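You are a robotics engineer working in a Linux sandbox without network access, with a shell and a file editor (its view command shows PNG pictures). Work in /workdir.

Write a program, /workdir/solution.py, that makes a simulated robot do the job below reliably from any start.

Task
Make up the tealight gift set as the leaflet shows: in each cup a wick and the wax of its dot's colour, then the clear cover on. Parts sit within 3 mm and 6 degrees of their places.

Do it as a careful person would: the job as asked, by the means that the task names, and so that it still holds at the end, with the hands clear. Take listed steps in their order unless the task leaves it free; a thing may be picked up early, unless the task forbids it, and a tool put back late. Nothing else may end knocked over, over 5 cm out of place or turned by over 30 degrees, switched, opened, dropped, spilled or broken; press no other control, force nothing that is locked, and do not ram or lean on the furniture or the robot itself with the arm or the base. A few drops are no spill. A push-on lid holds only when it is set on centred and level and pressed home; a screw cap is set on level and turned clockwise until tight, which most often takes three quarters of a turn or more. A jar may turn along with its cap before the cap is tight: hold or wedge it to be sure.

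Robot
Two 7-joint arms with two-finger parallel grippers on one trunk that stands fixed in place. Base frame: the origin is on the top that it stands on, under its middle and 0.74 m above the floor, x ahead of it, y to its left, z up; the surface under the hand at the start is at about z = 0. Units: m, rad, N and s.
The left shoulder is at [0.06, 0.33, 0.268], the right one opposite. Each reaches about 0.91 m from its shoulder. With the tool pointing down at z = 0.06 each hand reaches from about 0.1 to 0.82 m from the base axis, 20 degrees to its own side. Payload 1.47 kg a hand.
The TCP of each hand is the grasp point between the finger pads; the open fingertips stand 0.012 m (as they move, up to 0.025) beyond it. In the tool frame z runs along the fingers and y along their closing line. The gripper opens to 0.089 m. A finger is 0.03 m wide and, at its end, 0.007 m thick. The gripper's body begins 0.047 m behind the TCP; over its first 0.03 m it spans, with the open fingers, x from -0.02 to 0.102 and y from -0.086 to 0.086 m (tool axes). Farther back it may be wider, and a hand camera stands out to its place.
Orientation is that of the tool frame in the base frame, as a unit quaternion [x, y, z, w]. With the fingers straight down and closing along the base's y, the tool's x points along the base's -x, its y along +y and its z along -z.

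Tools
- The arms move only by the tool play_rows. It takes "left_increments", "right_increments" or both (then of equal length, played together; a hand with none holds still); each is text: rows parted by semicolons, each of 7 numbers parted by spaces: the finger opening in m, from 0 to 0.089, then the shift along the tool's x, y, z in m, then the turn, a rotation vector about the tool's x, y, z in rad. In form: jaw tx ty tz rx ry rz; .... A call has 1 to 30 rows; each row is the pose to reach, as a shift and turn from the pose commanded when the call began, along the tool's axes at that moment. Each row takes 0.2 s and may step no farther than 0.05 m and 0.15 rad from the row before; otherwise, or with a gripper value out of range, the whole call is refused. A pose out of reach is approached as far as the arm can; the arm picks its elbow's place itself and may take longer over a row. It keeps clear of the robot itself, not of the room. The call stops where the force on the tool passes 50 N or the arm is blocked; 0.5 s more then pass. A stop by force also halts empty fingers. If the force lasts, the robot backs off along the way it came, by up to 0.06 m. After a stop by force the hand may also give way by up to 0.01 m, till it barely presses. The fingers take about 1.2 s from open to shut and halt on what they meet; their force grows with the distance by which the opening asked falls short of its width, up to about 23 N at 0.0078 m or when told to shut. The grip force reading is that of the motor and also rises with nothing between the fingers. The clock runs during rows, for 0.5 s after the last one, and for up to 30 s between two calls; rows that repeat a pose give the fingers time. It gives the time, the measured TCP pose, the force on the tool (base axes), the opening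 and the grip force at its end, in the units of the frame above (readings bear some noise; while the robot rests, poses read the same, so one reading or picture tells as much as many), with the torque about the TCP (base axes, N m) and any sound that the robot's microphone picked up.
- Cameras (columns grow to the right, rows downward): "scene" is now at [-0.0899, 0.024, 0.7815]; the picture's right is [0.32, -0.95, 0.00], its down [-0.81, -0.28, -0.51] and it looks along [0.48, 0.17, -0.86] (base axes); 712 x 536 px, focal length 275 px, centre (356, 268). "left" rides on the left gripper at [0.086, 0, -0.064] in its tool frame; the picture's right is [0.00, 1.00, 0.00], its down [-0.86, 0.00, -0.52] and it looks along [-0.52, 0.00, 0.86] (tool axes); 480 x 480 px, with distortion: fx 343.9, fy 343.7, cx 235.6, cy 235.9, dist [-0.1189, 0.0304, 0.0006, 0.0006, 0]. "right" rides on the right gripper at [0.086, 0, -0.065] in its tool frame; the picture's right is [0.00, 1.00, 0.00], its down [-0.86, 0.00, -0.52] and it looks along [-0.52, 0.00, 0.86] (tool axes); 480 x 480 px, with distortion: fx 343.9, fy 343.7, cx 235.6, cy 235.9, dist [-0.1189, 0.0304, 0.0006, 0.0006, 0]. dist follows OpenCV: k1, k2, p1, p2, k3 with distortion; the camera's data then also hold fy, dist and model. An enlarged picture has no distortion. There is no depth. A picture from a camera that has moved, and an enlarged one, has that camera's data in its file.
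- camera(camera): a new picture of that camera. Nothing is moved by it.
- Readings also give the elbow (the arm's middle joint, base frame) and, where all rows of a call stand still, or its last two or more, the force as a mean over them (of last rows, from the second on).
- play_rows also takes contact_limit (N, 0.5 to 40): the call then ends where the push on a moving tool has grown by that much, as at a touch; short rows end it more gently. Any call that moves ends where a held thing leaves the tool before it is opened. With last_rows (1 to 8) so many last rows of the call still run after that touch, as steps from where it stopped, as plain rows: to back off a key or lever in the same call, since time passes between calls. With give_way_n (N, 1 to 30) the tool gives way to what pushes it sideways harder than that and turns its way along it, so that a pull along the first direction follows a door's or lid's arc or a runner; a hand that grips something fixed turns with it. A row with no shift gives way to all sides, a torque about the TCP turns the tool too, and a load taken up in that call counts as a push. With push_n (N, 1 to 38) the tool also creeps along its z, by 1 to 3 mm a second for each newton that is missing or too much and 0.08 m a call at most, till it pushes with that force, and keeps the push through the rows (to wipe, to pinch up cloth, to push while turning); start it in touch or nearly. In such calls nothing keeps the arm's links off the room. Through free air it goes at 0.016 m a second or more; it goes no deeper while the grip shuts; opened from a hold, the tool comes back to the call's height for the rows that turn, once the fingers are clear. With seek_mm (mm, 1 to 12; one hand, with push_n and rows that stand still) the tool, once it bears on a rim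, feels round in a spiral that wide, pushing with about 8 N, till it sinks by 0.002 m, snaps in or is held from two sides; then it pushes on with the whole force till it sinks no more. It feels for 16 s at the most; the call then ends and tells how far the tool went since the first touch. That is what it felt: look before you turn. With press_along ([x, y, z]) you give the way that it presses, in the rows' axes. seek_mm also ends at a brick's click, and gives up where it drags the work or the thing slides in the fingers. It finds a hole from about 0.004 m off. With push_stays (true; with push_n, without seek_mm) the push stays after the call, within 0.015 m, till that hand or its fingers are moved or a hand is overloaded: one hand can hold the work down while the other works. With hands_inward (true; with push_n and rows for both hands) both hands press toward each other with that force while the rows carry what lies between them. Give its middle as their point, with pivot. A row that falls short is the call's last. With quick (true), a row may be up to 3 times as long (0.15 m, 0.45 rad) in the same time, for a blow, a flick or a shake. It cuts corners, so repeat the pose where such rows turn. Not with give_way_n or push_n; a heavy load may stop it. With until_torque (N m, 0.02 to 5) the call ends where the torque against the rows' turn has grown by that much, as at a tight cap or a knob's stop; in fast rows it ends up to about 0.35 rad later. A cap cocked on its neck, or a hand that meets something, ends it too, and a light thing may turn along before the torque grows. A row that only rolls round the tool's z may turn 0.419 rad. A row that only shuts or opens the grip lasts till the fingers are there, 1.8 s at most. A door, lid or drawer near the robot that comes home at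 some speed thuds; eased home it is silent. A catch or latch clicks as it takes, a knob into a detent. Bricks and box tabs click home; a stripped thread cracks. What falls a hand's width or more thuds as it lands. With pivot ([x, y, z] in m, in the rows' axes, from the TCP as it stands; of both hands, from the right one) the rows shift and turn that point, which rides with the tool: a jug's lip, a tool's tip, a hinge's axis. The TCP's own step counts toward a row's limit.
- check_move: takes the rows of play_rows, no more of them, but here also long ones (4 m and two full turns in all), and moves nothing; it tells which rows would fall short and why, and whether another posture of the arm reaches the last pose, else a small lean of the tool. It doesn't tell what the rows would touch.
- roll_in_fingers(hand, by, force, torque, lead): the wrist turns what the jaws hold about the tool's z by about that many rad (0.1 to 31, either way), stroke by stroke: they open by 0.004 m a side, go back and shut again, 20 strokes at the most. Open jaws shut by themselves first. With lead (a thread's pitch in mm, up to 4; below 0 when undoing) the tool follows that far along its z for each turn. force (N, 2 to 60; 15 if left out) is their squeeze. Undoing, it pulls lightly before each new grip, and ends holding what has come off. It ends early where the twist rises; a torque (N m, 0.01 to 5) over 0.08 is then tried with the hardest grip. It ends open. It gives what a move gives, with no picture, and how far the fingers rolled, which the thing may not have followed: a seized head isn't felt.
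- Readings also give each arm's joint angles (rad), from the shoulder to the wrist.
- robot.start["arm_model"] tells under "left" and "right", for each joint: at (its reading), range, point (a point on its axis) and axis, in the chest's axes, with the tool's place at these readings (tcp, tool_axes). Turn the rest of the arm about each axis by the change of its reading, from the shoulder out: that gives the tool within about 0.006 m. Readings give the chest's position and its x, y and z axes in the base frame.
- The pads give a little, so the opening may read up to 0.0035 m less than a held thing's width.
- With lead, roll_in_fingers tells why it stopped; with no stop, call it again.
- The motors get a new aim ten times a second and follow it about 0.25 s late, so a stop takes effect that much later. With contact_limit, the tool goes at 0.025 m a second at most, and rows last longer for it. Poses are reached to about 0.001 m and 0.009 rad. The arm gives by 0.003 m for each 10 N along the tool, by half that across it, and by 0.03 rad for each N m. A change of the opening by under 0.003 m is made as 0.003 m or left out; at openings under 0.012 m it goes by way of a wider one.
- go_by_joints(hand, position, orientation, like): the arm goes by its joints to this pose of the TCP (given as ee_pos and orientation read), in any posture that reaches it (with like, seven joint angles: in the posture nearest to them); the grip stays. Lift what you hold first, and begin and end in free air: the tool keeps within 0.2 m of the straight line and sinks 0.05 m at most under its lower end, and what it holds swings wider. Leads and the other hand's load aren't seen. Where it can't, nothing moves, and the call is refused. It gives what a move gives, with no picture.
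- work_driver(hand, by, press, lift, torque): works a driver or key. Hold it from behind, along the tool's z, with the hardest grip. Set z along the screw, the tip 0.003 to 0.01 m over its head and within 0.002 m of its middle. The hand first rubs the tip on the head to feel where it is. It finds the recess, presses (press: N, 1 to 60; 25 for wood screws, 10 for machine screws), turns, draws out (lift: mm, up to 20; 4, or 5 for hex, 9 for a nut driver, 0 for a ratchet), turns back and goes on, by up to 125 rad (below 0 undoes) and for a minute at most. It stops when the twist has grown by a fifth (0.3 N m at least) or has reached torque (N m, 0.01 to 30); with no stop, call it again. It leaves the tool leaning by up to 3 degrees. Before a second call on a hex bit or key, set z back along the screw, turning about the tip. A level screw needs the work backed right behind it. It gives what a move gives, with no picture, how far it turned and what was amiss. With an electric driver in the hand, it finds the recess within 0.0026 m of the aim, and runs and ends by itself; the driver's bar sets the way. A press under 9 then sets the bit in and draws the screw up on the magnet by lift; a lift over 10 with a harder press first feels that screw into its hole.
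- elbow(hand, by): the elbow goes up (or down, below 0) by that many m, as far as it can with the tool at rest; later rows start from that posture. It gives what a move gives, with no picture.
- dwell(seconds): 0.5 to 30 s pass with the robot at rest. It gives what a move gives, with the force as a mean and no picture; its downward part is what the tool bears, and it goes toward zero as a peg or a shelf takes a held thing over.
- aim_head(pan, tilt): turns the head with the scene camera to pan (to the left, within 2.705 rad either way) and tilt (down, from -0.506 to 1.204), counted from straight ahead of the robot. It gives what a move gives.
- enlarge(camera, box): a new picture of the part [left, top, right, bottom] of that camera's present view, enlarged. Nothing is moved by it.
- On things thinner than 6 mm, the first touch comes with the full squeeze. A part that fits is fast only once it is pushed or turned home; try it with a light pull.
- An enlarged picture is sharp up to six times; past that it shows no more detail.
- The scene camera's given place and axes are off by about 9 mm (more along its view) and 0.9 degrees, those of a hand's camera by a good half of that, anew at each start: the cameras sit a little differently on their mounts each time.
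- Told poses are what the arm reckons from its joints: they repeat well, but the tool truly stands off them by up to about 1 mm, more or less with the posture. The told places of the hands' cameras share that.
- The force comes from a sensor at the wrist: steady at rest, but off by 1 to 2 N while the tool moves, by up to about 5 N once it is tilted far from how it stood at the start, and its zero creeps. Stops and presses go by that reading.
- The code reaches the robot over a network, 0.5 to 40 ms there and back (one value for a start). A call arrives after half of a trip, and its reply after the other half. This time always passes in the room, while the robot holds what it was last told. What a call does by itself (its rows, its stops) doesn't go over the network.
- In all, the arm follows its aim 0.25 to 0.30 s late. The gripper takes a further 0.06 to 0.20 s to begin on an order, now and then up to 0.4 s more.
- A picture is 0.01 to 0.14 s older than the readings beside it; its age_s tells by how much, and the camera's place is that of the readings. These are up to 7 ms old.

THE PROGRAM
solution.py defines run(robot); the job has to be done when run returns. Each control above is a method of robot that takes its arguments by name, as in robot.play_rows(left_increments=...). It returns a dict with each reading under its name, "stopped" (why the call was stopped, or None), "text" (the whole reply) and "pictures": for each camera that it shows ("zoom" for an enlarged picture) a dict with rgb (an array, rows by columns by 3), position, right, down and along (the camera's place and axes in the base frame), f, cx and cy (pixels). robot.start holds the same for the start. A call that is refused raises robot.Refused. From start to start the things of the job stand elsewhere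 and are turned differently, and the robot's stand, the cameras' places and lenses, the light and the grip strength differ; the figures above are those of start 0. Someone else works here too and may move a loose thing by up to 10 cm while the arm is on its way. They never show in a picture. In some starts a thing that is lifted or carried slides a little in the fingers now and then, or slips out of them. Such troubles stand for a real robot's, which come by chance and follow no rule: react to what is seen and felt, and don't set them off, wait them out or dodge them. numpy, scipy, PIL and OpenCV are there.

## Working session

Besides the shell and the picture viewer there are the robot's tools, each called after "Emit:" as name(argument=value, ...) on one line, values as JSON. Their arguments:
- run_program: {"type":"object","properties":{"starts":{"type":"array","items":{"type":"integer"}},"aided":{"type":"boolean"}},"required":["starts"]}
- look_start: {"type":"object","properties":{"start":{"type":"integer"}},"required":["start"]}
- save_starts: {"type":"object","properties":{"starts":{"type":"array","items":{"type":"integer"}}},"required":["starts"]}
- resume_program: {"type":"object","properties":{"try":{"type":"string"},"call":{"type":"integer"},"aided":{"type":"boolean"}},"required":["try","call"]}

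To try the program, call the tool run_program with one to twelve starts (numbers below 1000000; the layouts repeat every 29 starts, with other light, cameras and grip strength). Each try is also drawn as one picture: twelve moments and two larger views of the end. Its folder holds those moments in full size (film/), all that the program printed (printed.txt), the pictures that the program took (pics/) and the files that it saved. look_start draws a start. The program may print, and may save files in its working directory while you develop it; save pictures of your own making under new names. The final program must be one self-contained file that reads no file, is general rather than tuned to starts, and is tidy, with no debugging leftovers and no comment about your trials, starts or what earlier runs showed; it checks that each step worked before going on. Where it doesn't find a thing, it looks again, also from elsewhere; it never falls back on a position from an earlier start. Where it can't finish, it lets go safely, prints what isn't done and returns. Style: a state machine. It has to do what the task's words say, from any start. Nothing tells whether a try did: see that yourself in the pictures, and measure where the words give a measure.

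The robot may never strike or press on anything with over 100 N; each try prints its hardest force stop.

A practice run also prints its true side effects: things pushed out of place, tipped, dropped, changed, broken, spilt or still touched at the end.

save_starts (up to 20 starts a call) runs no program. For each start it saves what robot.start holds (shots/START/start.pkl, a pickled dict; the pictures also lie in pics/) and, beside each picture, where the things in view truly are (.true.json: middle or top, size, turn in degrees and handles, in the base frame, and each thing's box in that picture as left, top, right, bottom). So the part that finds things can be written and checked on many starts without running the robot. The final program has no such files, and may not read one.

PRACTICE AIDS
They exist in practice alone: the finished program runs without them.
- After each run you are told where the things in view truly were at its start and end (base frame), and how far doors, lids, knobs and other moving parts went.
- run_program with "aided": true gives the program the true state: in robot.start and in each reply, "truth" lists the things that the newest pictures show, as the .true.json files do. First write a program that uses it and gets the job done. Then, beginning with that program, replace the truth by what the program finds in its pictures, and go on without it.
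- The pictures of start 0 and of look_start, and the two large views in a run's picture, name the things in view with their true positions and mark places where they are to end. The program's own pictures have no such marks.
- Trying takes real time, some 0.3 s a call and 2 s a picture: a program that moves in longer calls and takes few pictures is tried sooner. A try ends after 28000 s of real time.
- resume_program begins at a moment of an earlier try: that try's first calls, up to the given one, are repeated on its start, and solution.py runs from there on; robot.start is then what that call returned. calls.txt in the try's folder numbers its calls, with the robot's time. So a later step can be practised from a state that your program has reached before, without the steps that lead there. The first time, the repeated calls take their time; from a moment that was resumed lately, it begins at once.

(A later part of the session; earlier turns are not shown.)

```bash
cd /workdir; cut -c1-330 runs/010_start22/log.txt | sed -n 176,200p; echo; cut -c1-230 runs/010_start8/log.txt | grep -v '^      <' | head -60
```

```text
[locate] ('wax', 0) call 470 clock 681 real 847 cpu 112
   located <pink [348.   21.2  12. ] up[0. 0. 1.] t0 s1.03 err[1.  1.2 0. ] t0> 
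[grasp] ('wax', 0) call 474 clock 686 real 852 cpu 113
   pick [0.348  0.0212 0.0429] [ 0.  0. -1.] 0.033 <pink [ 0.   0.  30.9] up[ 0.  0. -1.] t180 s1.03> 
   shift [ 0.0003 -0.0003  0.    ] 0.774 
[carry] ('wax', 0) call 485 clock 703 real 866 cpu 114
   holder [0.2092 0.1373 3.1313 0.    ] 0.905 [([0.208, 0.141, 0.012], 179.0)]
   held <pink [ 0.1  0.  30.3] up[ 0.01  0.   -1.  ] t180 s1.03> <pink [-0.2  1.1 30.2] up[ 0.01  0.   -1.  ] t179 s1.00> world <pink [285.2 136.6  92. ] up[-0. -0.  1.] t0 s1.03 err[ 1.2  0.6 -0. ] t0><pink [285.5 137.6  92.1] up[-0.  0.  1.] t0 s1.00 err[1.5 1.6 0.1] t0>
[insert] ('wax', 0) call 489 clock 706 real 872 cpu 115
   #493 play_rows stop: stopped in row 16 (left hand): the force on the tool changed by as much as was asked; the commanded pose now lies on the row's lin [] p [0.2873, 0.1356, 0.0597] F [-0.3, -0.1, 0.4] w 0.036 
   inserted [-0.0002  0.0004 -0.0001] 
[verify] ('wax', 0) call 496 clock 718 real 884 cpu 115
   verify 0.821 <pink [285.  136.9  31.1] up[ 0.04 -0.02  1.  ] t3 s0.39 err[1.  0.9 0.1] t0> [-0.0009  0.0008 -0.0002] 0.045 
[locate] ('cover', None) call 502 clock 726 real 890 cpu 116
   located <cover [ 351.  -134.2   32. ] up[0. 0. 1.] t0 s0.80 err[0.  0.8 0. ] t0> 
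[grasp] ('cover', None) call 506 clock 733 real 897 cpu 116
   pick [ 0.351  -0.1342  0.0584] [ 0.  0. -1.] 0.029 <cover [ 0.   0.  26.4] up[ 0.  0. -1.] t180 s0.80> 
   shift [0.0014 0.0007 0.    ] 0.804 
[carry] ('cover', None) call 516 clock 745 real 906 cpu 117
   holder [0.2087 0.1375 3.1304 0.0001] 0.842 [([0.208, 0.141, 0.012], 179.0)]
   held <cover [ 0.4  0.  27.1] up[ 0.  0. -1.] t180 s0.80> <cover [-2.7 -0.4 29.2] up[ 0.04  0.01 -1.  ] t178 s0.97> world <cover [208.   67.5 102.9] up[0. 0. 1.] t0 s0.80 err[ 0.   0.5 -0.1] t0><cover [204.9  67.9 100.7] up[ 0.04 -0.01  1.  ] t2 s0.97 err[-3.1  0.9 -2.3] t0>
[insert] ('cover', None) call 519 clock 747 real 911 cpu 117
   #523 play_rows stop: stopped in row 7 (left hand): the force on the tool changed by as much as was asked; the commanded pose now lies on the row's line [] p [0.2094, 0.1369, 0.0684] F [-0.1, -0.5, -0.1] w 0.0532 
   inserted [ 0.0009 -0.0007  0.0014] 
[verify] ('cover', None) call 526 clock 758 real 922 cpu 117

[make_room] None call 0 clock 0 real 0 cpu 1
[survey] None call 4 clock 6 real 8 cpu 1
[calibrate] None call 45 clock 44 real 61 cpu 2
   calibrated [0.3427 0.1454 0.7354] [-0.0076 -0.0113 -0.0046  0.0067  0.0045  0.0001] 0.492 [pink, cream, purple, teal] [([0.343, 0.151, 0.012], 42.0)]
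   offset [ 0.0008  0.0029 -0.0009] 
[take_stock] None call 64 clock 70 real 100 cpu 9
   close look <wick [414.2 563.8  18.7] up[0.01 0.7  0.72] t44 s0.60 err[  2.2 -12.2   0.7] t46> [<wick [415.5 551.7  28. ] up[0. 0. 1.] t0 s0.53>, <wick [415.  560.3  19. ] up[0. 0. 1.] t0 s0.53 err[  3.  -15.7   1. ] t46>, <wick
   close look <wick [323.1 564.8  19.7] up[0.07 0.58 0.81] t36 s0.58 err[  2.1 -12.2  -3.3] t41> [<wick [324.  556.9  29.3] up[0.03 0.35 0.94] t20 s0.50>, <wick [290.  531.2  19. ] up[0. 0. 1.] t0 s0.55 err[ 1.  -5.8 -9. ] t0>, <w
   close look <wick [187.6 661.7  20.1] up[ 0.02 -0.98  0.21] t78 s0.53> [<wick [204.6 679.2  16.2] up[ 0.85 -0.    0.53] t58 s0.20>, <wick [222.1 579.   28. ] up[0. 0. 1.] t0 s0.37>, <wick [180.7 692.3  13.8] up[ 0.2   0.96 -0.19
   close look <wick [188.9 670.8  25.8] up[0.23 0.79 0.57] t55 s0.53> [<wick [202.1 658.6  25.3] up[0.85 0.01 0.53] t58 s0.18>, <wick [205.4 692.3  16.1] up[ 0.85 -0.01  0.52] t59 s0.18>, <wick [206.3 711.4  16.6] up[0.83 0.06 0.5
   close look <wick [443.3 329.9  19. ] up[0. 0. 1.] t0 s0.52 err[  2.3 -10.1   0. ] t0> [<wick [431.1 340.3  19. ] up[0. 0. 1.] t0 s0.48 err[-9.9  0.3  0. ] t0>, <wick [407.1 235.4   8.5] up[ 0.71 -0.7   0.07] t86 s0.58>, <wick [
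   close look <wick [190.5 690.2  28.6] up[0.22 0.55 0.81] t36 s0.52> [<wick [201.2 674.   25. ] up[0.86 0.   0.51] t59 s0.20>, <wick [206.4 718.4  16.4] up[ 0.84 -0.03  0.54] t57 s0.19>, <wick [201.7 708.4  25.1] up[ 0.85 -0.06  
[locate] ('cup', 0) call 106 clock 169 real 247 cpu 47
   located <cup [281.2 377.7  20.6] up[-0.03  0.1   0.99] t6 s0.57 err[-10.8   0.7   1.6] t0> 
  !! SETBACK the part is not where it was w 0.0884
[recover] ('cup', 0) call 113 clock 181 real 262 cpu 47
[survey] ('cup', 0) call 115 clock 183 real 264 cpu 47
   holder [ 0.3427  0.1453  0.7351 -0.0006] [0.768, 0.769] [([0.343, 0.151, 0.012], 42.0)]
[take_stock] ('cup', 0) call 141 clock 209 real 306 cpu 49
   close look <wick [414.1 565.   19. ] up[-0.01  0.67  0.75] t42 s0.59 err[  2.1 -11.    1. ] t46> [<wick [415.  562.4  16.9] up[0.06 0.81 0.58] t55 s0.49 err[  3.  -13.6  -1.1] t46>, <wick [414.8 562.5  17.5] up[-0.01  0.78  0.6
   close look <wick [413.7 565.9  18.5] up[0.   0.71 0.7 ] t45 s0.52 err[  1.7 -10.1   0.5] t46> [<wick [415.2 563.   17. ] up[-0.01  0.81  0.58] t54 s0.47 err[  3.2 -13.   -1. ] t46>, <wick [415.6 556.7  26.5] up[-0.    0.78  0.6
   close look <wick [443.9 329.7  19. ] up[0. 0. 1.] t0 s0.48 err[  2.9 -10.3   0. ] t0> [<wick [433.8 330.8  19. ] up[0. 0. 1.] t0 s0.56 err[-7.2 -9.2  0. ] t0>, <wick [434.  330.7  19. ] up[0. 0. 1.] t0 s0.56 err[-7.  -9.3  0. ]
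   close look <wick [188.  656.5  26.2] up[0.15 0.78 0.6 ] t53 s0.44> [<wick [203.2 650.4  21.7] up[0.85 0.01 0.53] t58 s0.17>, <wick [269.7 561.5  24. ] up[-0.84  0.31  0.45] t64 s0.45>, <wick [237.8 566.4  24.8] up[-0.64  0.59  
   close look <wick [ 516.9 -255.5   15. ] up[-0.88  0.14  0.45] t64 s0.44> [<wick [ 503.  -249.5   14. ] up[ 0.34 -0.93 -0.12] t97 s0.18>, <wick [ 454.9 -189.9   16.7] up[0.05 1.   0.03] t88 s0.30>, <wick [ 570.3 -310.5   16.7] u
   close look <wick [169.3 666.5  26.1] up[-0.81 -0.03  0.59] t54 s0.41> [<wick [170.3 665.   24.1] up[-0.33  0.83  0.46] t63 s0.16>, <wick [224.1 562.5  16.3] up[ 0.84 -0.55  0.  ] t90 s0.41>, <wick [192.2 671.5  16.4] up[-0.84 -
[locate] ('cup', 0) call 185 clock 309 real 416 cpu 87
   located <cup [291.2 370.3   9.5] up[0. 0. 1.] t0 s0.61 err[-0.8 -6.7 -9.5] t0> 
[grasp] ('cup', 0) call 192 clock 319 real 425 cpu 88
   pick [0.2912 0.3703 0.0374] [ 0.  0. -1.] 0.342 <cup [ 0.   0.  27.9] up[ 0.  0. -1.] t180 s0.61> 
   shift [-0.0028  0.0047  0.    ] 0.333 
   #199 play_rows stop: stopped in row 1 (left hand): the force on the tool changed by as much as was asked; the commanded pose now lies on the row's line [] p [0.2857, 0.3741, 0.0493] F [-0.2, -0.1, 0.0] w 0.0525 
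  !! SETBACK the fingers met something w 0.0525
[recover] ('cup', 0) call 199 clock 330 real 435 cpu 89
[survey] ('cup', 0) call 203 clock 335 real 437 cpu 89
   holder [0.3363 0.1653 0.733  0.0003] [0.163, 0.621] [([0.343, 0.151, 0.012], 42.0)]
[take_stock] ('cup', 0) call 224 clock 355 real 458 cpu 90
   close look <wick [291.  526.5  28. ] up[0. 0. 1.] t0 s0.62 err[  2.  -10.5   0. ] t0> [<wick [290.9 531.8  19. ] up[0. 0. 1.] t0 s0.58 err[ 1.9 -5.2 -9. ] t0>, <wick [290.9 532.8  19. ] up[0. 0. 1.] t0 s0.58 err[ 1.9 -4.2 -9. ]
   close look <wick [ 470.6 -252.3    4.4] up[-0.98 -0.1  -0.15] t98 s0.62> [<wick [ 464.4 -257.7    7. ] up[ 0.13 -0.94 -0.31] t108 s0.25>, <wick [ 440.8 -221.8   11.3] up[-0.03  0.97  0.22] t77 s0.40>, <wick [ 399.7 -205.3   20.
   close look <wick [180.8 681.    8.6] up[-0.03 -1.    0.07] t86 s0.44> [<wick [201.1 699.5  22.5] up[0.81 0.02 0.58] t55 s0.19>, <wick [222.3 578.8  28. ] up[0. 0. 1.] t0 s0.44>, <wick [204.3 672.3  16.8] up[0.82 0.04 0.57] t55 
   close look <wick [ 469.6 -229.7   12.1] up[-0.95  0.14  0.27] t74 s0.42> [<wick [ 486.1 -222.6   25.4] up[0.12 0.83 0.55] t57 s0.32>, <wick [ 397.8 -222.6   10.8] up[-0.92  0.27 -0.28] t106 s0.37>, <wick [ 432.  -226.    17.3] 
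   close look <wick [ 271.1 -221.4   19.2] up[0.91 0.22 0.36] t69 s0.40> [<wick [ 242.7 -224.7   29. ] up[-0.47 -0.23  0.86] t31 s0.41>, <wick [ 252.1 -158.2    7. ] up[ 0.47 -0.88 -0.01] t91 s0.36>, <wick [ 256.3 -157.8   13.4] u
   close look <wick [ 302.6 -221.    21.7] up[0.93 0.2  0.31] t72 s0.40> [<wick [ 306.1 -221.6   10.3] up[ 0.01 -0.99  0.17] t80 s0.27>, <wick [ 414.7 -234.7   21.8] up[0.93 0.17 0.31] t72 s0.45>, <wick [ 361.3 -243.6   29.3] up[0
[locate] ('cup', 0) call 270 clock 460 real 569 cpu 129
   located <cup [375.  453.8   9.5] up[0. 0. 1.] t0 s0.61 err[ 6.   0.8 -9.5] t0> 
[grasp] ('cup', 0) call 276 clock 470 real 576 cpu 129
   pick [0.375  0.4538 0.0374] [ 0.  0. -1.] 0.315 <cup [ 0.   0.  27.9] up[ 0.  0. -1.] t180 s0.61> 
   shift [-0.0026  0.0057  0.    ] 0.594 
   #282 play_rows stop: stopped in row 1 (left hand): the force on the tool changed by as much as was asked; the commanded pose now lies on the row's line [] p [0.3706, 0.4615, 0.0497] F [0.0, -0.5, 0.0] w 0.052 
  !! SETBACK the fingers met something w 0.052
[recover] ('cup', 0) call 282 clock 478 real 583 cpu 130
[survey] ('cup', 0) call 286 clock 482 real 587 cpu 130
   holder [0.3363 0.1649 0.7333 0.0002] [0.682, 0.682] [([0.343, 0.151, 0.012], 42.0)]
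[take_stock] ('cup', 0) call 307 clock 501 real 607 cpu 132
   close look <wick [407.7 583.8  18.9] up[-0.01  0.67  0.74] t42 s0.62 err[-4.3  7.8  0.9] t46> [<wick [415.6 571.4  19. ] up[0. 0. 1.] t0 s0.54 err[ 3.6 -4.6  1. ] t46>, <wick [322.  575.9  20.2] up[0.24 0.09 0.97] t15 s0.56 err
   close look <wick [407.9 585.   19.2] up[-0.03  0.65  0.76] t40 s0.60 err[-4.1  9.   1.2] t46> [<wick [414.9 566.   19. ] up[0. 0. 1.] t0 s0.49 err[  2.9 -10.    1. ] t46>, <wick [415.3 579.4   4.2] up[-0.01  0.99 -0.16] t99 s0.
   close look <wick [408.2 585.1  19.1] up[-0.01  0.66  0.75] t41 s0.59 err[-3.8  9.1  1.1] t46> [<wick [415.2 566.9  28. ] up[0. 0. 1.] t0 s0.48 err[ 3.2 -9.1 10. ] t46>, <wick [415.5 579.2   5.1] up[-0.02  0.99 -0.11] t96 s0.51 
   close look <wick [316.5 585.4  23.3] up[0.03 0.57 0.82] t35 s0.56 err[-4.5  8.4  0.3] t41> [<wick [324.7 576.5  19. ] up[0. 0. 1.] t0 s0.52 err[ 3.7 -0.5 -4. ] t41>, <wick [289.8 532.2  19. ] up[0. 0. 1.] t0 s0.51 err[ 0.8 -4.8
   close look <wick [408.6 585.3  18.1] up[0.03 0.74 0.67] t48 s0.55 err[-3.4  9.3  0.1] t46> [<wick [415.3 571.5  19. ] up[0. 0. 1.] t0 s0.51 err[ 3.3 -4.5  1. ] t46>, <wick [415.6 557.4  29.2] up[0.04 0.46 0.89] t28 s0.52>, <wic
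   close look <wick [437.2 349.8  19. ] up[0. 0. 1.] t0 s0.52 err[-3.8  9.8  0. ] t0> [<wick [448.4 338.5  19. ] up[0. 0. 1.] t0 s0.37 err[ 7.4 -1.5  0. ] t0>, <wick [434.7 331.6  19. ] up[0. 0. 1.] t0 s0.50 err[-6.3 -8.4  0. ] t0
[locate] ('cup', 0) call 338 clock 579 real 691 cpu 168
```

```bash
cd /workdir; cut -c1-230 runs/010_start20/log.txt | grep -v '^      <' | head -40 | grep -v '^  *File\|^  *[~^]'; echo; cut -c1-330 runs/010_start13/log.txt | grep -v '^      <' | head -60
```

```text
[make_room] None call 0 clock 0 real 0 cpu 1
[survey] None call 4 clock 5 real 9 cpu 1
[calibrate] None call 45 clock 42 real 66 cpu 2
   calibrated [ 0.1171 -0.328  -2.9623] [ 0.1712 -0.4866 -0.0377  0.0009  0.0125 -0.0006] 0.729 [pink, cream, purple, teal] [([0.288, 0.164, 0.012], -170.0)]
   offset [0. 0. 0.] 
[take_stock] None call 50 clock 55 real 85 cpu 9
[locate] ('cup', 3) call 50 clock 55 real 115 cpu 36
   located <cup [159.4  12.    9.5] up[0. 0. 1.] t0 s0.00> 
  !! SETBACK the part is not where it was w 0.0887
[recover] ('cup', 3) call 57 clock 89 real 147 cpu 36
[survey] ('cup', 3) call 59 clock 91 real 149 cpu 36
   holder [ 0.12   -0.3291 -2.9619  0.0008] [0.466, 0.467] [([0.288, 0.164, 0.012], -170.0)]
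[take_stock] ('cup', 3) call 82 clock 111 real 185 cpu 38
   close look <wick [137.5  65.7  28. ] up[0. 0. 1.] t0 s0.62> [<wick [137.5  65.7  28. ] up[0. 0. 1.] t0 s0.62>, <wick [47.5 51.7 19. ] up[0. 0. 1.] t0 s0.00>, <wick [47.5 65.7 19. ] up[0. 0. 1.] t0 s0.00>, <wick [47.5 79.7 19. ]
   close look <wick [138.1  66.5  28. ] up[0. 0. 1.] t0 s0.57> [<wick [138.1  66.5  28. ] up[0. 0. 1.] t0 s0.57>, <wick [48.1 50.5 19. ] up[0. 0. 1.] t0 s0.00>, <wick [48.1 64.5 19. ] up[0. 0. 1.] t0 s0.00>, <wick [48.1 78.5 19. ]
   close look <wick [139.9  65.   28. ] up[0. 0. 1.] t0 s0.56> [<wick [139.9  65.   28. ] up[0. 0. 1.] t0 s0.56>, <wick [49.9 47.  19. ] up[0. 0. 1.] t0 s0.00>, <wick [49.9 61.  19. ] up[0. 0. 1.] t0 s0.00>, <wick [49.9 75.  19. ]
   close look <wick [138.1  66.1  28. ] up[0. 0. 1.] t0 s0.56> [<wick [138.1  66.1  28. ] up[0. 0. 1.] t0 s0.56>, <wick [48.1 50.1 19. ] up[0. 0. 1.] t0 s0.00>, <wick [48.1 64.1 19. ] up[0. 0. 1.] t0 s0.00>, <wick [48.1 78.1 19. ]
   close look <wick [266.6  99.3  19.7] up[0.48 0.32 0.82] t35 s0.43> [<wick [266.6  99.3  19.7] up[0.48 0.32 0.82] t35 s0.43>, <wick [176.6  31.3  19. ] up[0. 0. 1.] t0 s0.00>, <wick [176.6  45.3  19. ] up[0. 0. 1.] t0 s0.00>, <w
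   close look <wick [279.2 283.6  20.2] up[-0.18  0.44  0.88] t28 s0.34> [<wick [279.2 283.6  20.2] up[-0.18  0.44  0.88] t28 s0.34>, <wick [267.2 193.6  19. ] up[0. 0. 1.] t0 s0.00>, <wick [267.2 207.6  19. ] up[0. 0. 1.] t0 s0.0
[locate] ('cup', 3) call 108 clock 181 real 326 cpu 100
   located <cup [ 189.7 -111.1    9.5] up[0. 0. 1.] t0 s0.00> 
  !! SETBACK the part is not where it was w 0.0887
[recover] ('cup', 3) call 114 clock 194 real 344 cpu 100
[survey] ('cup', 3) call 116 clock 196 real 346 cpu 100
Traceback (most recent call last):

[make_room] None call 0 clock 0 real 0 cpu 1
[survey] None call 4 clock 6 real 7 cpu 1
[calibrate] None call 47 clock 50 real 70 cpu 2
   calibrated [0.2107 0.1896 0.3143] [-0.0005  0.0028 -0.      0.0059  0.0024  0.008 ] 0.878 [pink, cream, purple, teal] [([0.212, 0.187, 0.012], 18.0)]
   offset [-0.0013  0.0013 -0.0016] 
[take_stock] None call 64 clock 76 real 115 cpu 8
   close look <wick [394.4 535.   19. ] up[0. 0. 1.] t0 s0.58 err[ 0.4 -1.   0. ] t0> [<wick [394.1 535.3  19. ] up[0. 0. 1.] t0 s0.59 err[ 0.1 -0.7  0. ] t0>, <wick [394.2 536.5  19. ] up[0. 0. 1.] t0 s0.59 err[0.2 0.5 0. ] t0>, <wick [394.4 535.1  19. ] up[0. 0. 1.] t0 s0.58 err[ 0.4 -0.9  0. ] t0>, <wick [394.3 538.1  19. ] u
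   close look <wick [391.9 417.6  19. ] up[0. 0. 1.] t0 s0.55 err[ 0.9 -1.4  0. ] t0> [<wick [391.9 418.4  19. ] up[0. 0. 1.] t0 s0.62 err[ 0.9 -0.6  0. ] t0>, <wick [391.9 418.4  19. ] up[0. 0. 1.] t0 s0.62 err[ 0.9 -0.6  0. ] t0>, <wick [315.4 495.5  14. ] up[-0.73  0.66 -0.2 ] t102 s0.53>, <wick [342.5 454.5  14.7] up[ 0.86 -
   close look <wick [256.6 574.6   7.6] up[-0.28  0.96  0.02] t89 s0.43 err[  0.6  -1.4 -10.4] t48> [<wick [256.6 574.2  17.6] up[-0.23  0.75  0.63] t51 s0.81 err[ 0.6 -1.8 -0.4] t48>, <wick [256.7 573.6  17.9] up[-0.21  0.73  0.65] t49 s0.81 err[ 0.7 -2.4 -0.1] t48>, <wick [256.4 574.   18.4] up[-0.21  0.69  0.69] t46 s0.81 err
   close look <wick [119.5 714.9  17.4] up[ 0.29 -0.73  0.61] t52 s0.41> [<wick [135.1 706.6  17.6] up[-1.    0.01  0.07] t86 s0.26>, <wick [156.9 713.3  19.3] up[0.07 0.63 0.78] t39 s0.41>, <wick [152.2 804.9  29.1] up[0.02 0.51 0.86] t30 s0.38>, <wick [152.1 618.7  29.2] up[ 0.03 -0.25  0.97] t14 s0.37>, <wick [143.6 647.   17
   close look <wick [123.3 587.3  23.6] up[0.15 0.89 0.42] t65 s0.39> [<wick [135.6 599.   12. ] up[-0.97 -0.26  0.01] t89 s0.22>, <wick [164.1 571.2  16. ] up[-0.02  0.86  0.51] t59 s0.81 err[ 0.1 -1.8  1. ] t64>, <wick [164.4 569.1  14.3] up[-0.04  0.91  0.4 ] t66 s0.77 err[ 0.4 -3.9 -0.7] t64>, <wick [165.5 569.4  10. ] up[-0
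   close look <wick [122.2 588.2  19.5] up[ 0.51 -0.33  0.79] t38 s0.39> [<wick [105.  597.8  29.2] up[-0.37  0.28  0.88] t28 s0.16>, <wick [164.3 570.9  15.9] up[-0.01  0.86  0.51] t59 s0.82 err[ 0.3 -2.1  0.9] t64>, <wick [164.9 570.4  11.1] up[-0.47 -0.86  0.21] t78 s0.49 err[ 0.9 -2.6 -3.9] t64>, <wick [152.8 664.8   7.1] up
[locate] ('cup', 0) call 101 clock 167 real 260 cpu 42
   located <cup [307.4 475.   18.5] up[0. 0. 1.] t0 s1.06 err[ 0.4 -1.  -0.5] t0> 
[grasp] ('cup', 0) call 107 clock 176 real 275 cpu 43
   pick [0.3101 0.4766 0.0461] [-0.1294 -0.0747 -0.9888] 0.084 <cup [ 1.  -0.  27.8] up[-0.15  0.   -0.99] t171 s1.06> 
   shift [0.0009 0.0002 0.    ] 0.678 
[carry] ('cup', 0) call 117 clock 191 real 297 cpu 45
   holder [ 0.2105  0.1897  0.3157 -0.    ] 0.846 [([0.212, 0.187, 0.012], 18.0)]
   held <cup [ 0.9  0.  26.9] up[-0.15 -0.   -0.99] t171 s1.06> <cup [ 0.7 -0.5 27.7] up[-0.15 -0.02 -0.99] t171 s0.90> world <cup [137.6 166.1  89.4] up[0. 0. 1.] t0 s1.06 err[-1.4 -0.9 -0.6] t0><cup [137.8 166.6  88.7] up[0.02 0.01 1.  ] t1 s0.90 err[-1.2 -0.4 -1.3] t0>
[insert] ('cup', 0) call 121 clock 194 real 307 cpu 45
   #125 play_rows stop: stopped in row 5 (left hand): the force on the tool changed by as much as was asked; the commanded pose now lies on the row's line [] p [0.1405, 0.1628, 0.0551] F [0.2, 0.3, 0.4] w 0.0401 
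   inserted [0.0002 0.0006 0.0039] 
   #126 play_rows stop: stopped in row 3 (left hand): it sank and bears again, or is held from two sides; the commanded pose is now the measured one [] p [0.1393, 0.1629, 0.051] F [0.3, 0.7, 1.7] w 0.0405 clock: 207.6
left_ee_pos: [0.1393, 0.1629, 0.051]
left_orientation: [0.865, -0.496, -0.059, -0.048]
left_wrist_force: [0.3, 0.7, 1.7]
left_mean force: [-1.08, 1.54, 8.1]
left_torque: [-0.04, 0.02, 0.01]
left_grip_width: 0.0405
left_grip_force: 16.9
left_joint angles: [0.958, -0.572, 0.253, 3.096, 0.
   sought [-0.001   0.0007 -0.0002] 
[verify] ('cup', 0) call 129 clock 211 real 331 cpu 45
   verify 0.816 <cup [138.1 165.8  25.5] up[ 0.03 -0.05  1.  ] t3 s0.37 err[-0.9 -1.2 -0.5] t0> [-0.0008  0.0007  0.0003] 0.057 
[locate] ('cup', 1) call 136 clock 219 real 338 cpu 46
   located <cup [376.7 343.8  18.5] up[0. 0. 1.] t0 s1.04 err[ 0.7 -1.2 -0.5] t0> 
[grasp] ('cup', 1) call 141 clock 228 real 347 cpu 47
   pick [0.3767 0.3438 0.0464] [ 0.  0. -1.] 0.044 <cup [ 0.   0.  27.9] up[ 0.  0. -1.] t180 s1.04> 
   shift [ 0.0001 -0.0002  0.    ] 0.649 
[carry] ('cup', 1) call 151 clock 241 real 359 cpu 48
   #152 go_by_joints REFUSED it found no way there; nothing moved {'hand': 'left', 'position': [0.18856477556651935, 0.18315555410448142, 0.11609953435413317], 'like': [0.21659172975313012, -1.189077148389151, 0.7482064214504671, 3.0401275086366546, 0.7262201460488895, 1.2681156922926373, 0.5499999999999998], 'orientation': [0.9
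  !! SETBACK it found no way there; nothing moved w 0.0405
[recover] ('cup', 1) call 152 clock 241 real 360 cpu 49
[survey] ('cup', 1) call 152 clock 241 real 360 cpu 49
   holder [ 0.2112  0.1896  0.3174 -0.0002] [0.665, 0.668] [([0.212, 0.186, 0.012], 18.0)]
[take_stock] ('cup', 1) call 180 clock 276 real 409 cpu 50
   close look <wick [391.9 418.4  19. ] up[0. 0. 1.] t0 s0.62 err[ 0.9 -0.6  0. ] t0> [<wick [377.1 427.   17.1] up[-0.68  0.43  0.59] t54 s0.39 err[-13.9   8.   -1.9] t0>, <wick [391.2 418.8  19. ] up[0. 0. 1.] t0 s0.40 err[ 0.2 -0.2  0. ] t0>, <wick [392.1 417.2  19. ] up[0. 0. 1.] t0 s0.38 err[ 1.1 -1.8  0. ] t0>, <wick [361.
   close look <wick [256.6 574.2  17.6] up[-0.23  0.75  0.63] t51 s0.62 err[ 0.6 -1.8 -0.4] t48> [<wick [256.8 574.4  18.7] up[-0.21  0.67  0.71] t44 s0.84 err[ 0.8 -1.6  0.7] t48>, <wick [256.4 574.8  18.5] up[-0.22  0.67  0.7 ] t45 s0.84 err[ 0.4 -1.2  0.5] t48>, <wick [256.3 574.7  18.7] up[-0.21  0.66  0.72] t44 s0.83 err[ 0
   close look <wick [391.6 418.   19. ] up[0. 0. 1.] t0 s0.57 err[ 0.6 -1.   0. ] t0> [<wick [391.9 415.3  19. ] up[0. 0. 1.] t0 s0.46 err[ 0.9 -3.7  0. ] t0>, <wick [392.1 415.2  19. ] up[0. 0. 1.] t0 s0.47 err[ 1.1 -3.8  0. ] t0>, <wick [392.  415.2  19. ] up[0. 0. 1.] t0 s0.46 err[ 1.  -3.8  0. ] t0>, <wick [391.6 415.8  19. 
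   close look <wick [159.6 570.9   5.1] up[ 0.13 -0.98 -0.11] t96 s0.48 err[-4.4 -2.1 -9.9] t64> [<wick [163.9 568.7  14.1] up[-0.04  0.92  0.39] t67 s0.88 err[-0.1 -4.3 -0.9] t64>, <wick [ 81.4 670.6  17. ] up[-0.11  0.8   0.59] t54 s0.49>, <wick [ 97.  665.2  26.2] up[-0.1   0.79  0.6 ] t53 s0.38>, <wick [214.8 491.7   4.3] up
   close look <wick [165.7 588.4  29.3] up[-0.32  0.01  0.95] t19 s0.41> [<wick [163.8 573.9  16.2] up[-0.   -0.95 -0.32] t109 s0.64 err[-0.2  0.9  1.2] t64>, <wick [256.5 574.9  18.3] up[-0.21  0.69  0.69] t46 s0.81 err[ 0.5 -1.1  0.3] t48>, <wick [164.1 568.6  14.2] up[-0.05  0.92  0.4 ] t67 s0.81 err[ 0.1 -4.4 -0.8] t64>, <wi
   close look <wick [383.5 602.6   7.3] up[-0.04  1.    0.  ] t90 s0.41> [<wick [388.5 617.5  10.2] up[-0.03 -0.99  0.16] t81 s0.50>, <wick [396.3 534.6  28. ] up[0. 0. 1.] t0 s0.43>, <wick [395.9 534.7  28. ] up[0. 0. 1.] t0 s0.42>, <wick [390.  535.4  20.3] up[-0.44  0.04  0.9 ] t26 s0.39>, <wick [381.2 536.6   7.5] up[ 1.   -
[carry] ('cup', 1) call 214 clock 362 real 551 cpu 85
   #216 go_by_joints REFUSED it found no way there; nothing moved {'hand': 'left', 'position': [0.18838856374774524, 0.18336122858353474, 0.11609953435413316], 'like': [0.21715776258834651, -1.1909216032846262, 0.7478128239604356, 3.040842223403027, 0.7261256056318643, 1.2694461061838922, 0.5499999999999998], 'orientation': [0.9
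  !! SETBACK it found no way there; nothing moved w 0.0401
[recover] ('cup', 1) call 216 clock 365 real 554 cpu 85
[survey] ('cup', 1) call 216 clock 365 real 554 cpu 85
   holder [ 0.2114  0.1903  0.3179 -0.0004] [0.821, 0.825] [([0.212, 0.186, 0.012], 18.0)]
[take_stock] ('cup', 1) call 237 clock 386 real 586 cpu 86
```

```bash
cd /workdir; grep -v '^      <\|close look' runs/010_start13/log.txt | grep -n 'REFUSED\|stop:\|SETBACK' | cut -c1-420 | sed -n 3,24p; grep -n 'go_by' runs/010_start13/calls.txt | sed -n 1,12p | cut -c1-300; echo; grep -v '^      <\|close look' runs/010_start24/log.txt | grep  'REFUSED\|stop:\|SETBACK\|calibrated\|set down\|pick\|touched' | grep -v 'as was asked' | cut -c1-330 | head -44
```

```text
36:   #152 go_by_joints REFUSED it found no way there; nothing moved {'hand': 'left', 'position': [0.18856477556651935, 0.18315555410448142, 0.11609953435413317], 'like': [0.21659172975313012, -1.189077148389151, 0.7482064214504671, 3.0401275086366546, 0.7262201460488895, 1.2681156922926373, 0.5499999999999998], 'orientation': [0.9914423962864606, 0.13052586768514496, -0.00221087998208987, 0.0002910678715081078]}
37:  !! SETBACK it found no way there; nothing moved w 0.0405
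43:   #216 go_by_joints REFUSED it found no way there; nothing moved {'hand': 'left', 'position': [0.18838856374774524, 0.18336122858353474, 0.11609953435413316], 'like': [0.21715776258834651, -1.1909216032846262, 0.7478128239604356, 3.040842223403027, 0.7261256056318643, 1.2694461061838922, 0.5499999999999998], 'orientation': [0.9914423962864606, 0.13052586768514496, -0.00221087998208987, 0.0002910678715081078]}
44:  !! SETBACK it found no way there; nothing moved w 0.0401
50:   #247 go_by_joints REFUSED it found no way there; nothing moved {'hand': 'left', 'position': [0.18853311581480958, 0.18404413311844697, 0.11609953435413317], 'like': [0.21854626847887815, -1.1912219138594007, 0.7439962316481363, 3.0424013921993636, 0.7227659780921254, 1.2688272672567482, 0.5499999999999998], 'orientation': [0.9914423962864606, 0.13052586768514496, -0.00221087998208987, 0.0002910678715081078]}
51:  !! SETBACK it found no way there; nothing moved w 0.0401
57:   #312 go_by_joints REFUSED it found no way there; nothing moved {'hand': 'left', 'position': [0.18787211947141755, 0.18457285883122365, 0.11609953435413314], 'like': [0.20651275035896077, -1.2056891287845422, 0.7553859869718451, 3.04255520922854, 0.7358362168298873, 1.281699264300956, 0.7999999999999998], 'orientation': [0.965923424651188, 0.2588184015855901, -0.0021539736164116743, 0.0005771554910354528]}
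58:  !! SETBACK it found no way there; nothing moved w 0.0401
64:   #379 go_by_joints REFUSED it found no way there; nothing moved {'hand': 'left', 'position': [0.188705275707264, 0.18326504198006904, 0.11609953435413317], 'like': [0.230510033007171, -1.1806662859040684, 0.7350992240027132, 3.0424120844325695, 0.7122933806348399, 1.2593266479520109, 0.2999999999999998], 'orientation': [0.9999975136415086, -6.123218771181926e-17, -0.002229957578302772, -1.3654552052514364e-19]}
65:  !! SETBACK it found no way there; nothing moved w 0.0401
70:   #441 go_by_joints stop: stopped (left hand): the force on the tool passed its limit at 56 N (the readings are from after the stop); the commanded pose is  [] p [0.6132, 0.4091, 0.3147] F [-1.9, -0.3, 0.0] w 0.0401 
71:  !! SETBACK the move was stopped w 0.0401
77:   #502 go_by_joints REFUSED it found no way there; nothing moved {'hand': 'left', 'position': [0.1879986597755092, 0.1843639993388514, 0.11609953435413314], 'like': [0.20597455113963292, -1.2042338902954275, 0.7559680090010161, 3.041888582822818, 0.736161069841553, 1.2807046487686025, 0.7999999999999998], 'orientation': [0.965923424651188, 0.2588184015855901, -0.0021539736164116743, 0.0005771554910354528]}
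78:  !! SETBACK it found no way there; nothing moved w 0.0401
83:   #540 go_by_joints stop: stopped (left hand): the held thing left the tool; the commanded pose is now the measured one [] p [0.1773, 0.5224, 0.2473] F [0.6, 0.2, 0.4] w 0.0348 
84:  !! SETBACK the move was stopped w 0.0348
98:   #606 play_rows stop: stopped in row 6 (left hand): the force on the tool changed by as much as was asked; the commanded pose now lies on the row's line [] p [0.1922, 0.1843, 0.0561] F [0.5, 0.7, 0.2] w 0.0401 
111:   #642 play_rows stop: stopped in row 3 (left hand): the force on the tool changed by as much as was asked; the commanded pose now lies on the row's line [] p [0.2357, 0.197, 0.0593] F [0.3, 0.1, 0.4] w 0.0405 
113:   #643 play_rows stop: None [] p [0.2259, 0.1987, 0.05] F [7.4, -2.9, 8.1] w 0.0401 clock: 1133.5
125:  !! SETBACK no such part is in sight w 0.0887
130:  !! SETBACK no such part is in sight w 0.0887
135:  !! SETBACK no such part is in sight w 0.0887
3:3 4.9 s go_by_joints
5:5 7.5 s go_by_joints
6:6 9.2 s go_by_joints
7:7 10.9 s go_by_joints
8:8 11.9 s go_by_joints
12:12 14.6 s go_by_joints
13:13 16.5 s go_by_joints
14:14 18.2 s go_by_joints
16:16 19.4 s go_by_joints
17:17 20.9 s go_by_joints
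18:18 21.9 s go_by_joints
20:20 23.1 s go_by_joints

   calibrated [ 0.3193  0.1975 -3.0834] [ 0.0094 -0.0958 -0.0037  0.0006  0.0039 -0.0102] 0.412 [cream, cream, cream, cream] [([0.323, 0.299, 0.012], -177.0)]
  !! SETBACK the holder and its dots don't read clearly w 0.0888
   calibrated [ 0.3339  0.172  -3.0861] [-0.0051 -0.1193 -0.0054  0.0078  0.0036 -0.008 ] 0.412 [cream, cream, cream, cream] [([0.323, 0.299, 0.012], -177.0)]
  !! SETBACK the holder and its dots don't read clearly w 0.0888
   calibrated [ 0.3243  0.2957 -3.0829] [ 0.0034  0.0006  0.0055 -0.003   0.0079 -0.0106] 0.810 [pink, cream, purple, teal] [([0.323, 0.299, 0.012], -177.0)]
   pick [0.322  0.5101 0.0461] [-0.1443 -0.0387 -0.9888] 0.084 <cup [ 1.  -0.  27.8] up[-0.15  0.   -0.99] t171 s1.06> 
  !! SETBACK the fingers missed the part w 0.0356
   pick [0.3533 0.4353 0.0461] [-0.1443 -0.0387 -0.9888] 0.085 <cup [ 1.   0.  27.8] up[-0.15  0.   -0.99] t171 s1.06> 
   pick [0.2897 0.4125 0.0464] [ 0.  0. -1.] 0.066 <cup [ 0.   0.  27.9] up[ 0.  0. -1.] t180 s1.06> 
   pick [0.3918 0.4951 0.0464] [ 0.  0. -1.] 0.049 <cup [ 0.   0.  27.9] up[ 0.  0. -1.] t180 s1.06> 
   pick [0.2193 0.4998 0.0464] [ 0.  0. -1.] 0.087 <cup [ 0.   0.  27.9] up[ 0.  0. -1.] t180 s1.05> 
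   pick [0.41   0.5633 0.0604] [-0.1494  0.     -0.9888] 0.034 <wick [ 1.6  0.  32.5] up[-0.15  0.   -0.99] t171 s0.74> 
  !! SETBACK the part doesn't go in w 0.0024
   pick [0.3338 0.6036 0.0514] [ 0.      0.1494 -0.9888] 0.090 <wick [ 1.6  0.  32.5] up[-0.15  0.   -0.99] t171 s0.62> 
   pick [0.2009 0.6217 0.0455] [ 0.3027 -0.0605 -0.9512] 0.554 <wick [-8.   0.  27.4] up[-0.56  0.   -0.83] t146 s0.78> 
   #461 go_by_joints stop: stopped (left hand): the force on the tool passed its limit at 50 N (the readings are from after the stop); the commanded pose is  [] p [0.1903, 0.6292, 0.1054] F [0.1, -1.1, 0.8] w 0.014 
  !! SETBACK the move was stopped w 0.014
   pick [0.2063 0.6201 0.045 ] [ 0.1701  0.0497 -0.9842] 0.508 <wick [-7.2 -0.  26.7] up[-0.68 -0.   -0.73] t137 s0.75> 
   set down [0.3383 0.4725 0.0461] [-0.5708  0.     -0.8211] 0.453 <wick [317.5 472.5  28.8] up[-0.14  0.    0.99] t8 s0.75> 
   touched [0.0005 0.0002 0.0008] 
   pick [0.3227 0.4748 0.0606] [ 0.  0. -1.] 0.024 <wick [ 0.   0.  32.6] up[ 0.  0. -1.] t180 s0.87> 
   pick [0.3753 0.62   0.0309] [ 0.042   0.2092 -0.977 ] 4.073 <wick [ 3.6 -0.  26.4] up[-0.93  0.    0.37] t68 s0.77> 
   set down [0.3238 0.5048 0.0393] [-0.1093 -0.1893 -0.9758] 3.513 <wick [322.5 502.5  13.2] up[-0.49 -0.86 -0.16] t99 s0.77> 
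   touched [ 0.0003 -0.0005  0.0004] 
   pick [0.3188 0.497  0.0354] [ 0.4398  0.7108 -0.5489] 1.749 <wick [-12.7   0.   20.9] up[-0.68  0.   -0.73] t137 s0.85> 
   #596 go_by_joints REFUSED it found no way there; nothing moved {'hand': 'left', 'position': [0.29652693922164014, 0.461340254871819, 0.06080585370524631], 'like': [0.2144122182645644, 0.6568352944454435, 0.23718840168821553, 3.1005219513401223, 1.2045865263500324, -1.288027239085615, 0.5999999999999996], 'orientation': [0.768
  !! SETBACK it found no way there; nothing moved w 0.0148
   pick [0.3197 0.4973 0.0361] [ 0.4379  0.6886 -0.5779] 1.737 <wick [-12.7   0.   20.9] up[-0.68  0.   -0.73] t137 s0.90> 
   #634 go_by_joints REFUSED it found no way there; nothing moved {'hand': 'left', 'position': [0.2974515144278464, 0.462681248577035, 0.06289479064807892], 'like': [0.16819069049274218, 0.5885137096759118, 0.2523475617812781, 3.123763024365229, 1.1682579839621623, -1.2537982537432484, 0.5499999999999998], 'orientation': [0.7785
  !! SETBACK it found no way there; nothing moved w 0.0148
   pick [0.3197 0.4969 0.0358] [ 0.4355  0.6953 -0.5718] 1.870 <wick [-12.7  -0.   20.9] up[-0.68 -0.   -0.73] t137 s0.90> 
   #674 go_by_joints REFUSED it found no way there; nothing moved {'hand': 'left', 'position': [0.2975434644148016, 0.4619723462080572, 0.062363092069305875], 'like': [0.15196464915087135, 0.606585076778096, 0.27196723545722556, 3.1131739898571236, 1.1835838166151997, -1.2716099517140407, 0.5499999999999998], 'orientation': [0.7
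  !! SETBACK it found no way there; nothing moved w 0.0144
   pick [0.319  0.496  0.0354] [ 0.4365  0.7095 -0.5532] 2.063 <wick [-12.7   0.   20.9] up[-0.68  0.   -0.73] t137 s0.88> 
   #716 go_by_joints REFUSED it found no way there; nothing moved {'hand': 'left', 'position': [0.2968581660227646, 0.46036983355259353, 0.06097947861058679], 'like': [0.25712867589698485, 0.6369275315628413, 0.21741183721649257, 3.101435900159692, 1.21947768611358, -1.2510000486802983, 0.5999999999999996], 'orientation': [0.769
  !! SETBACK it found no way there; nothing moved w 0.0148
   pick [0.3193 0.4963 0.0354] [ 0.4346  0.7127 -0.5506] 2.127 <wick [-12.7   0.   20.9] up[-0.68  0.   -0.73] t137 s0.89> 
   #762 go_by_joints REFUSED it found no way there; nothing moved {'hand': 'left', 'position': [0.29729081379809463, 0.46056211434852234, 0.060871940372160024], 'like': [0.26279248126786786, 0.6394386760281725, 0.21428013688750341, 3.0965982444782374, 1.2259741950934326, -1.2486637345629426, 0.5999999999999996], 'orientation': [
  !! SETBACK it found no way there; nothing moved w 0.0144
   pick [0.3199 0.4971 0.0355] [ 0.4423  0.6992 -0.5616] 2.195 <wick [-12.7  -0.   20.9] up[-0.68 -0.   -0.73] t137 s0.89> 
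   #800 go_by_joints REFUSED it found no way there; nothing moved {'hand': 'left', 'position': [0.29740763301522366, 0.4620162910224807, 0.06148114751099124], 'like': [0.265844395813705, 0.6190616624689358, 0.1909029287925234, 3.116499689255272, 1.1845441266749885, -1.2393743301887739, 0.5999999999999996], 'orientation': [0.7740
  !! SETBACK it found no way there; nothing moved w 0.0148
   pick [0.3137 0.4992 0.0354] [ 0.472   0.3097 -0.8254] 1.525 <wick [ 1.7  0.  25.6] up[ 0.93 -0.   -0.36] t111 s0.90> 
   #837 go_by_joints stop: stopped (left hand): the force on the tool passed its limit at 58 N (the readings are from after the stop); the commanded pose is  [] p [0.305, 0.6019, 0.0365] F [-0.6, -3.3, 4.0] w 0.016 
```

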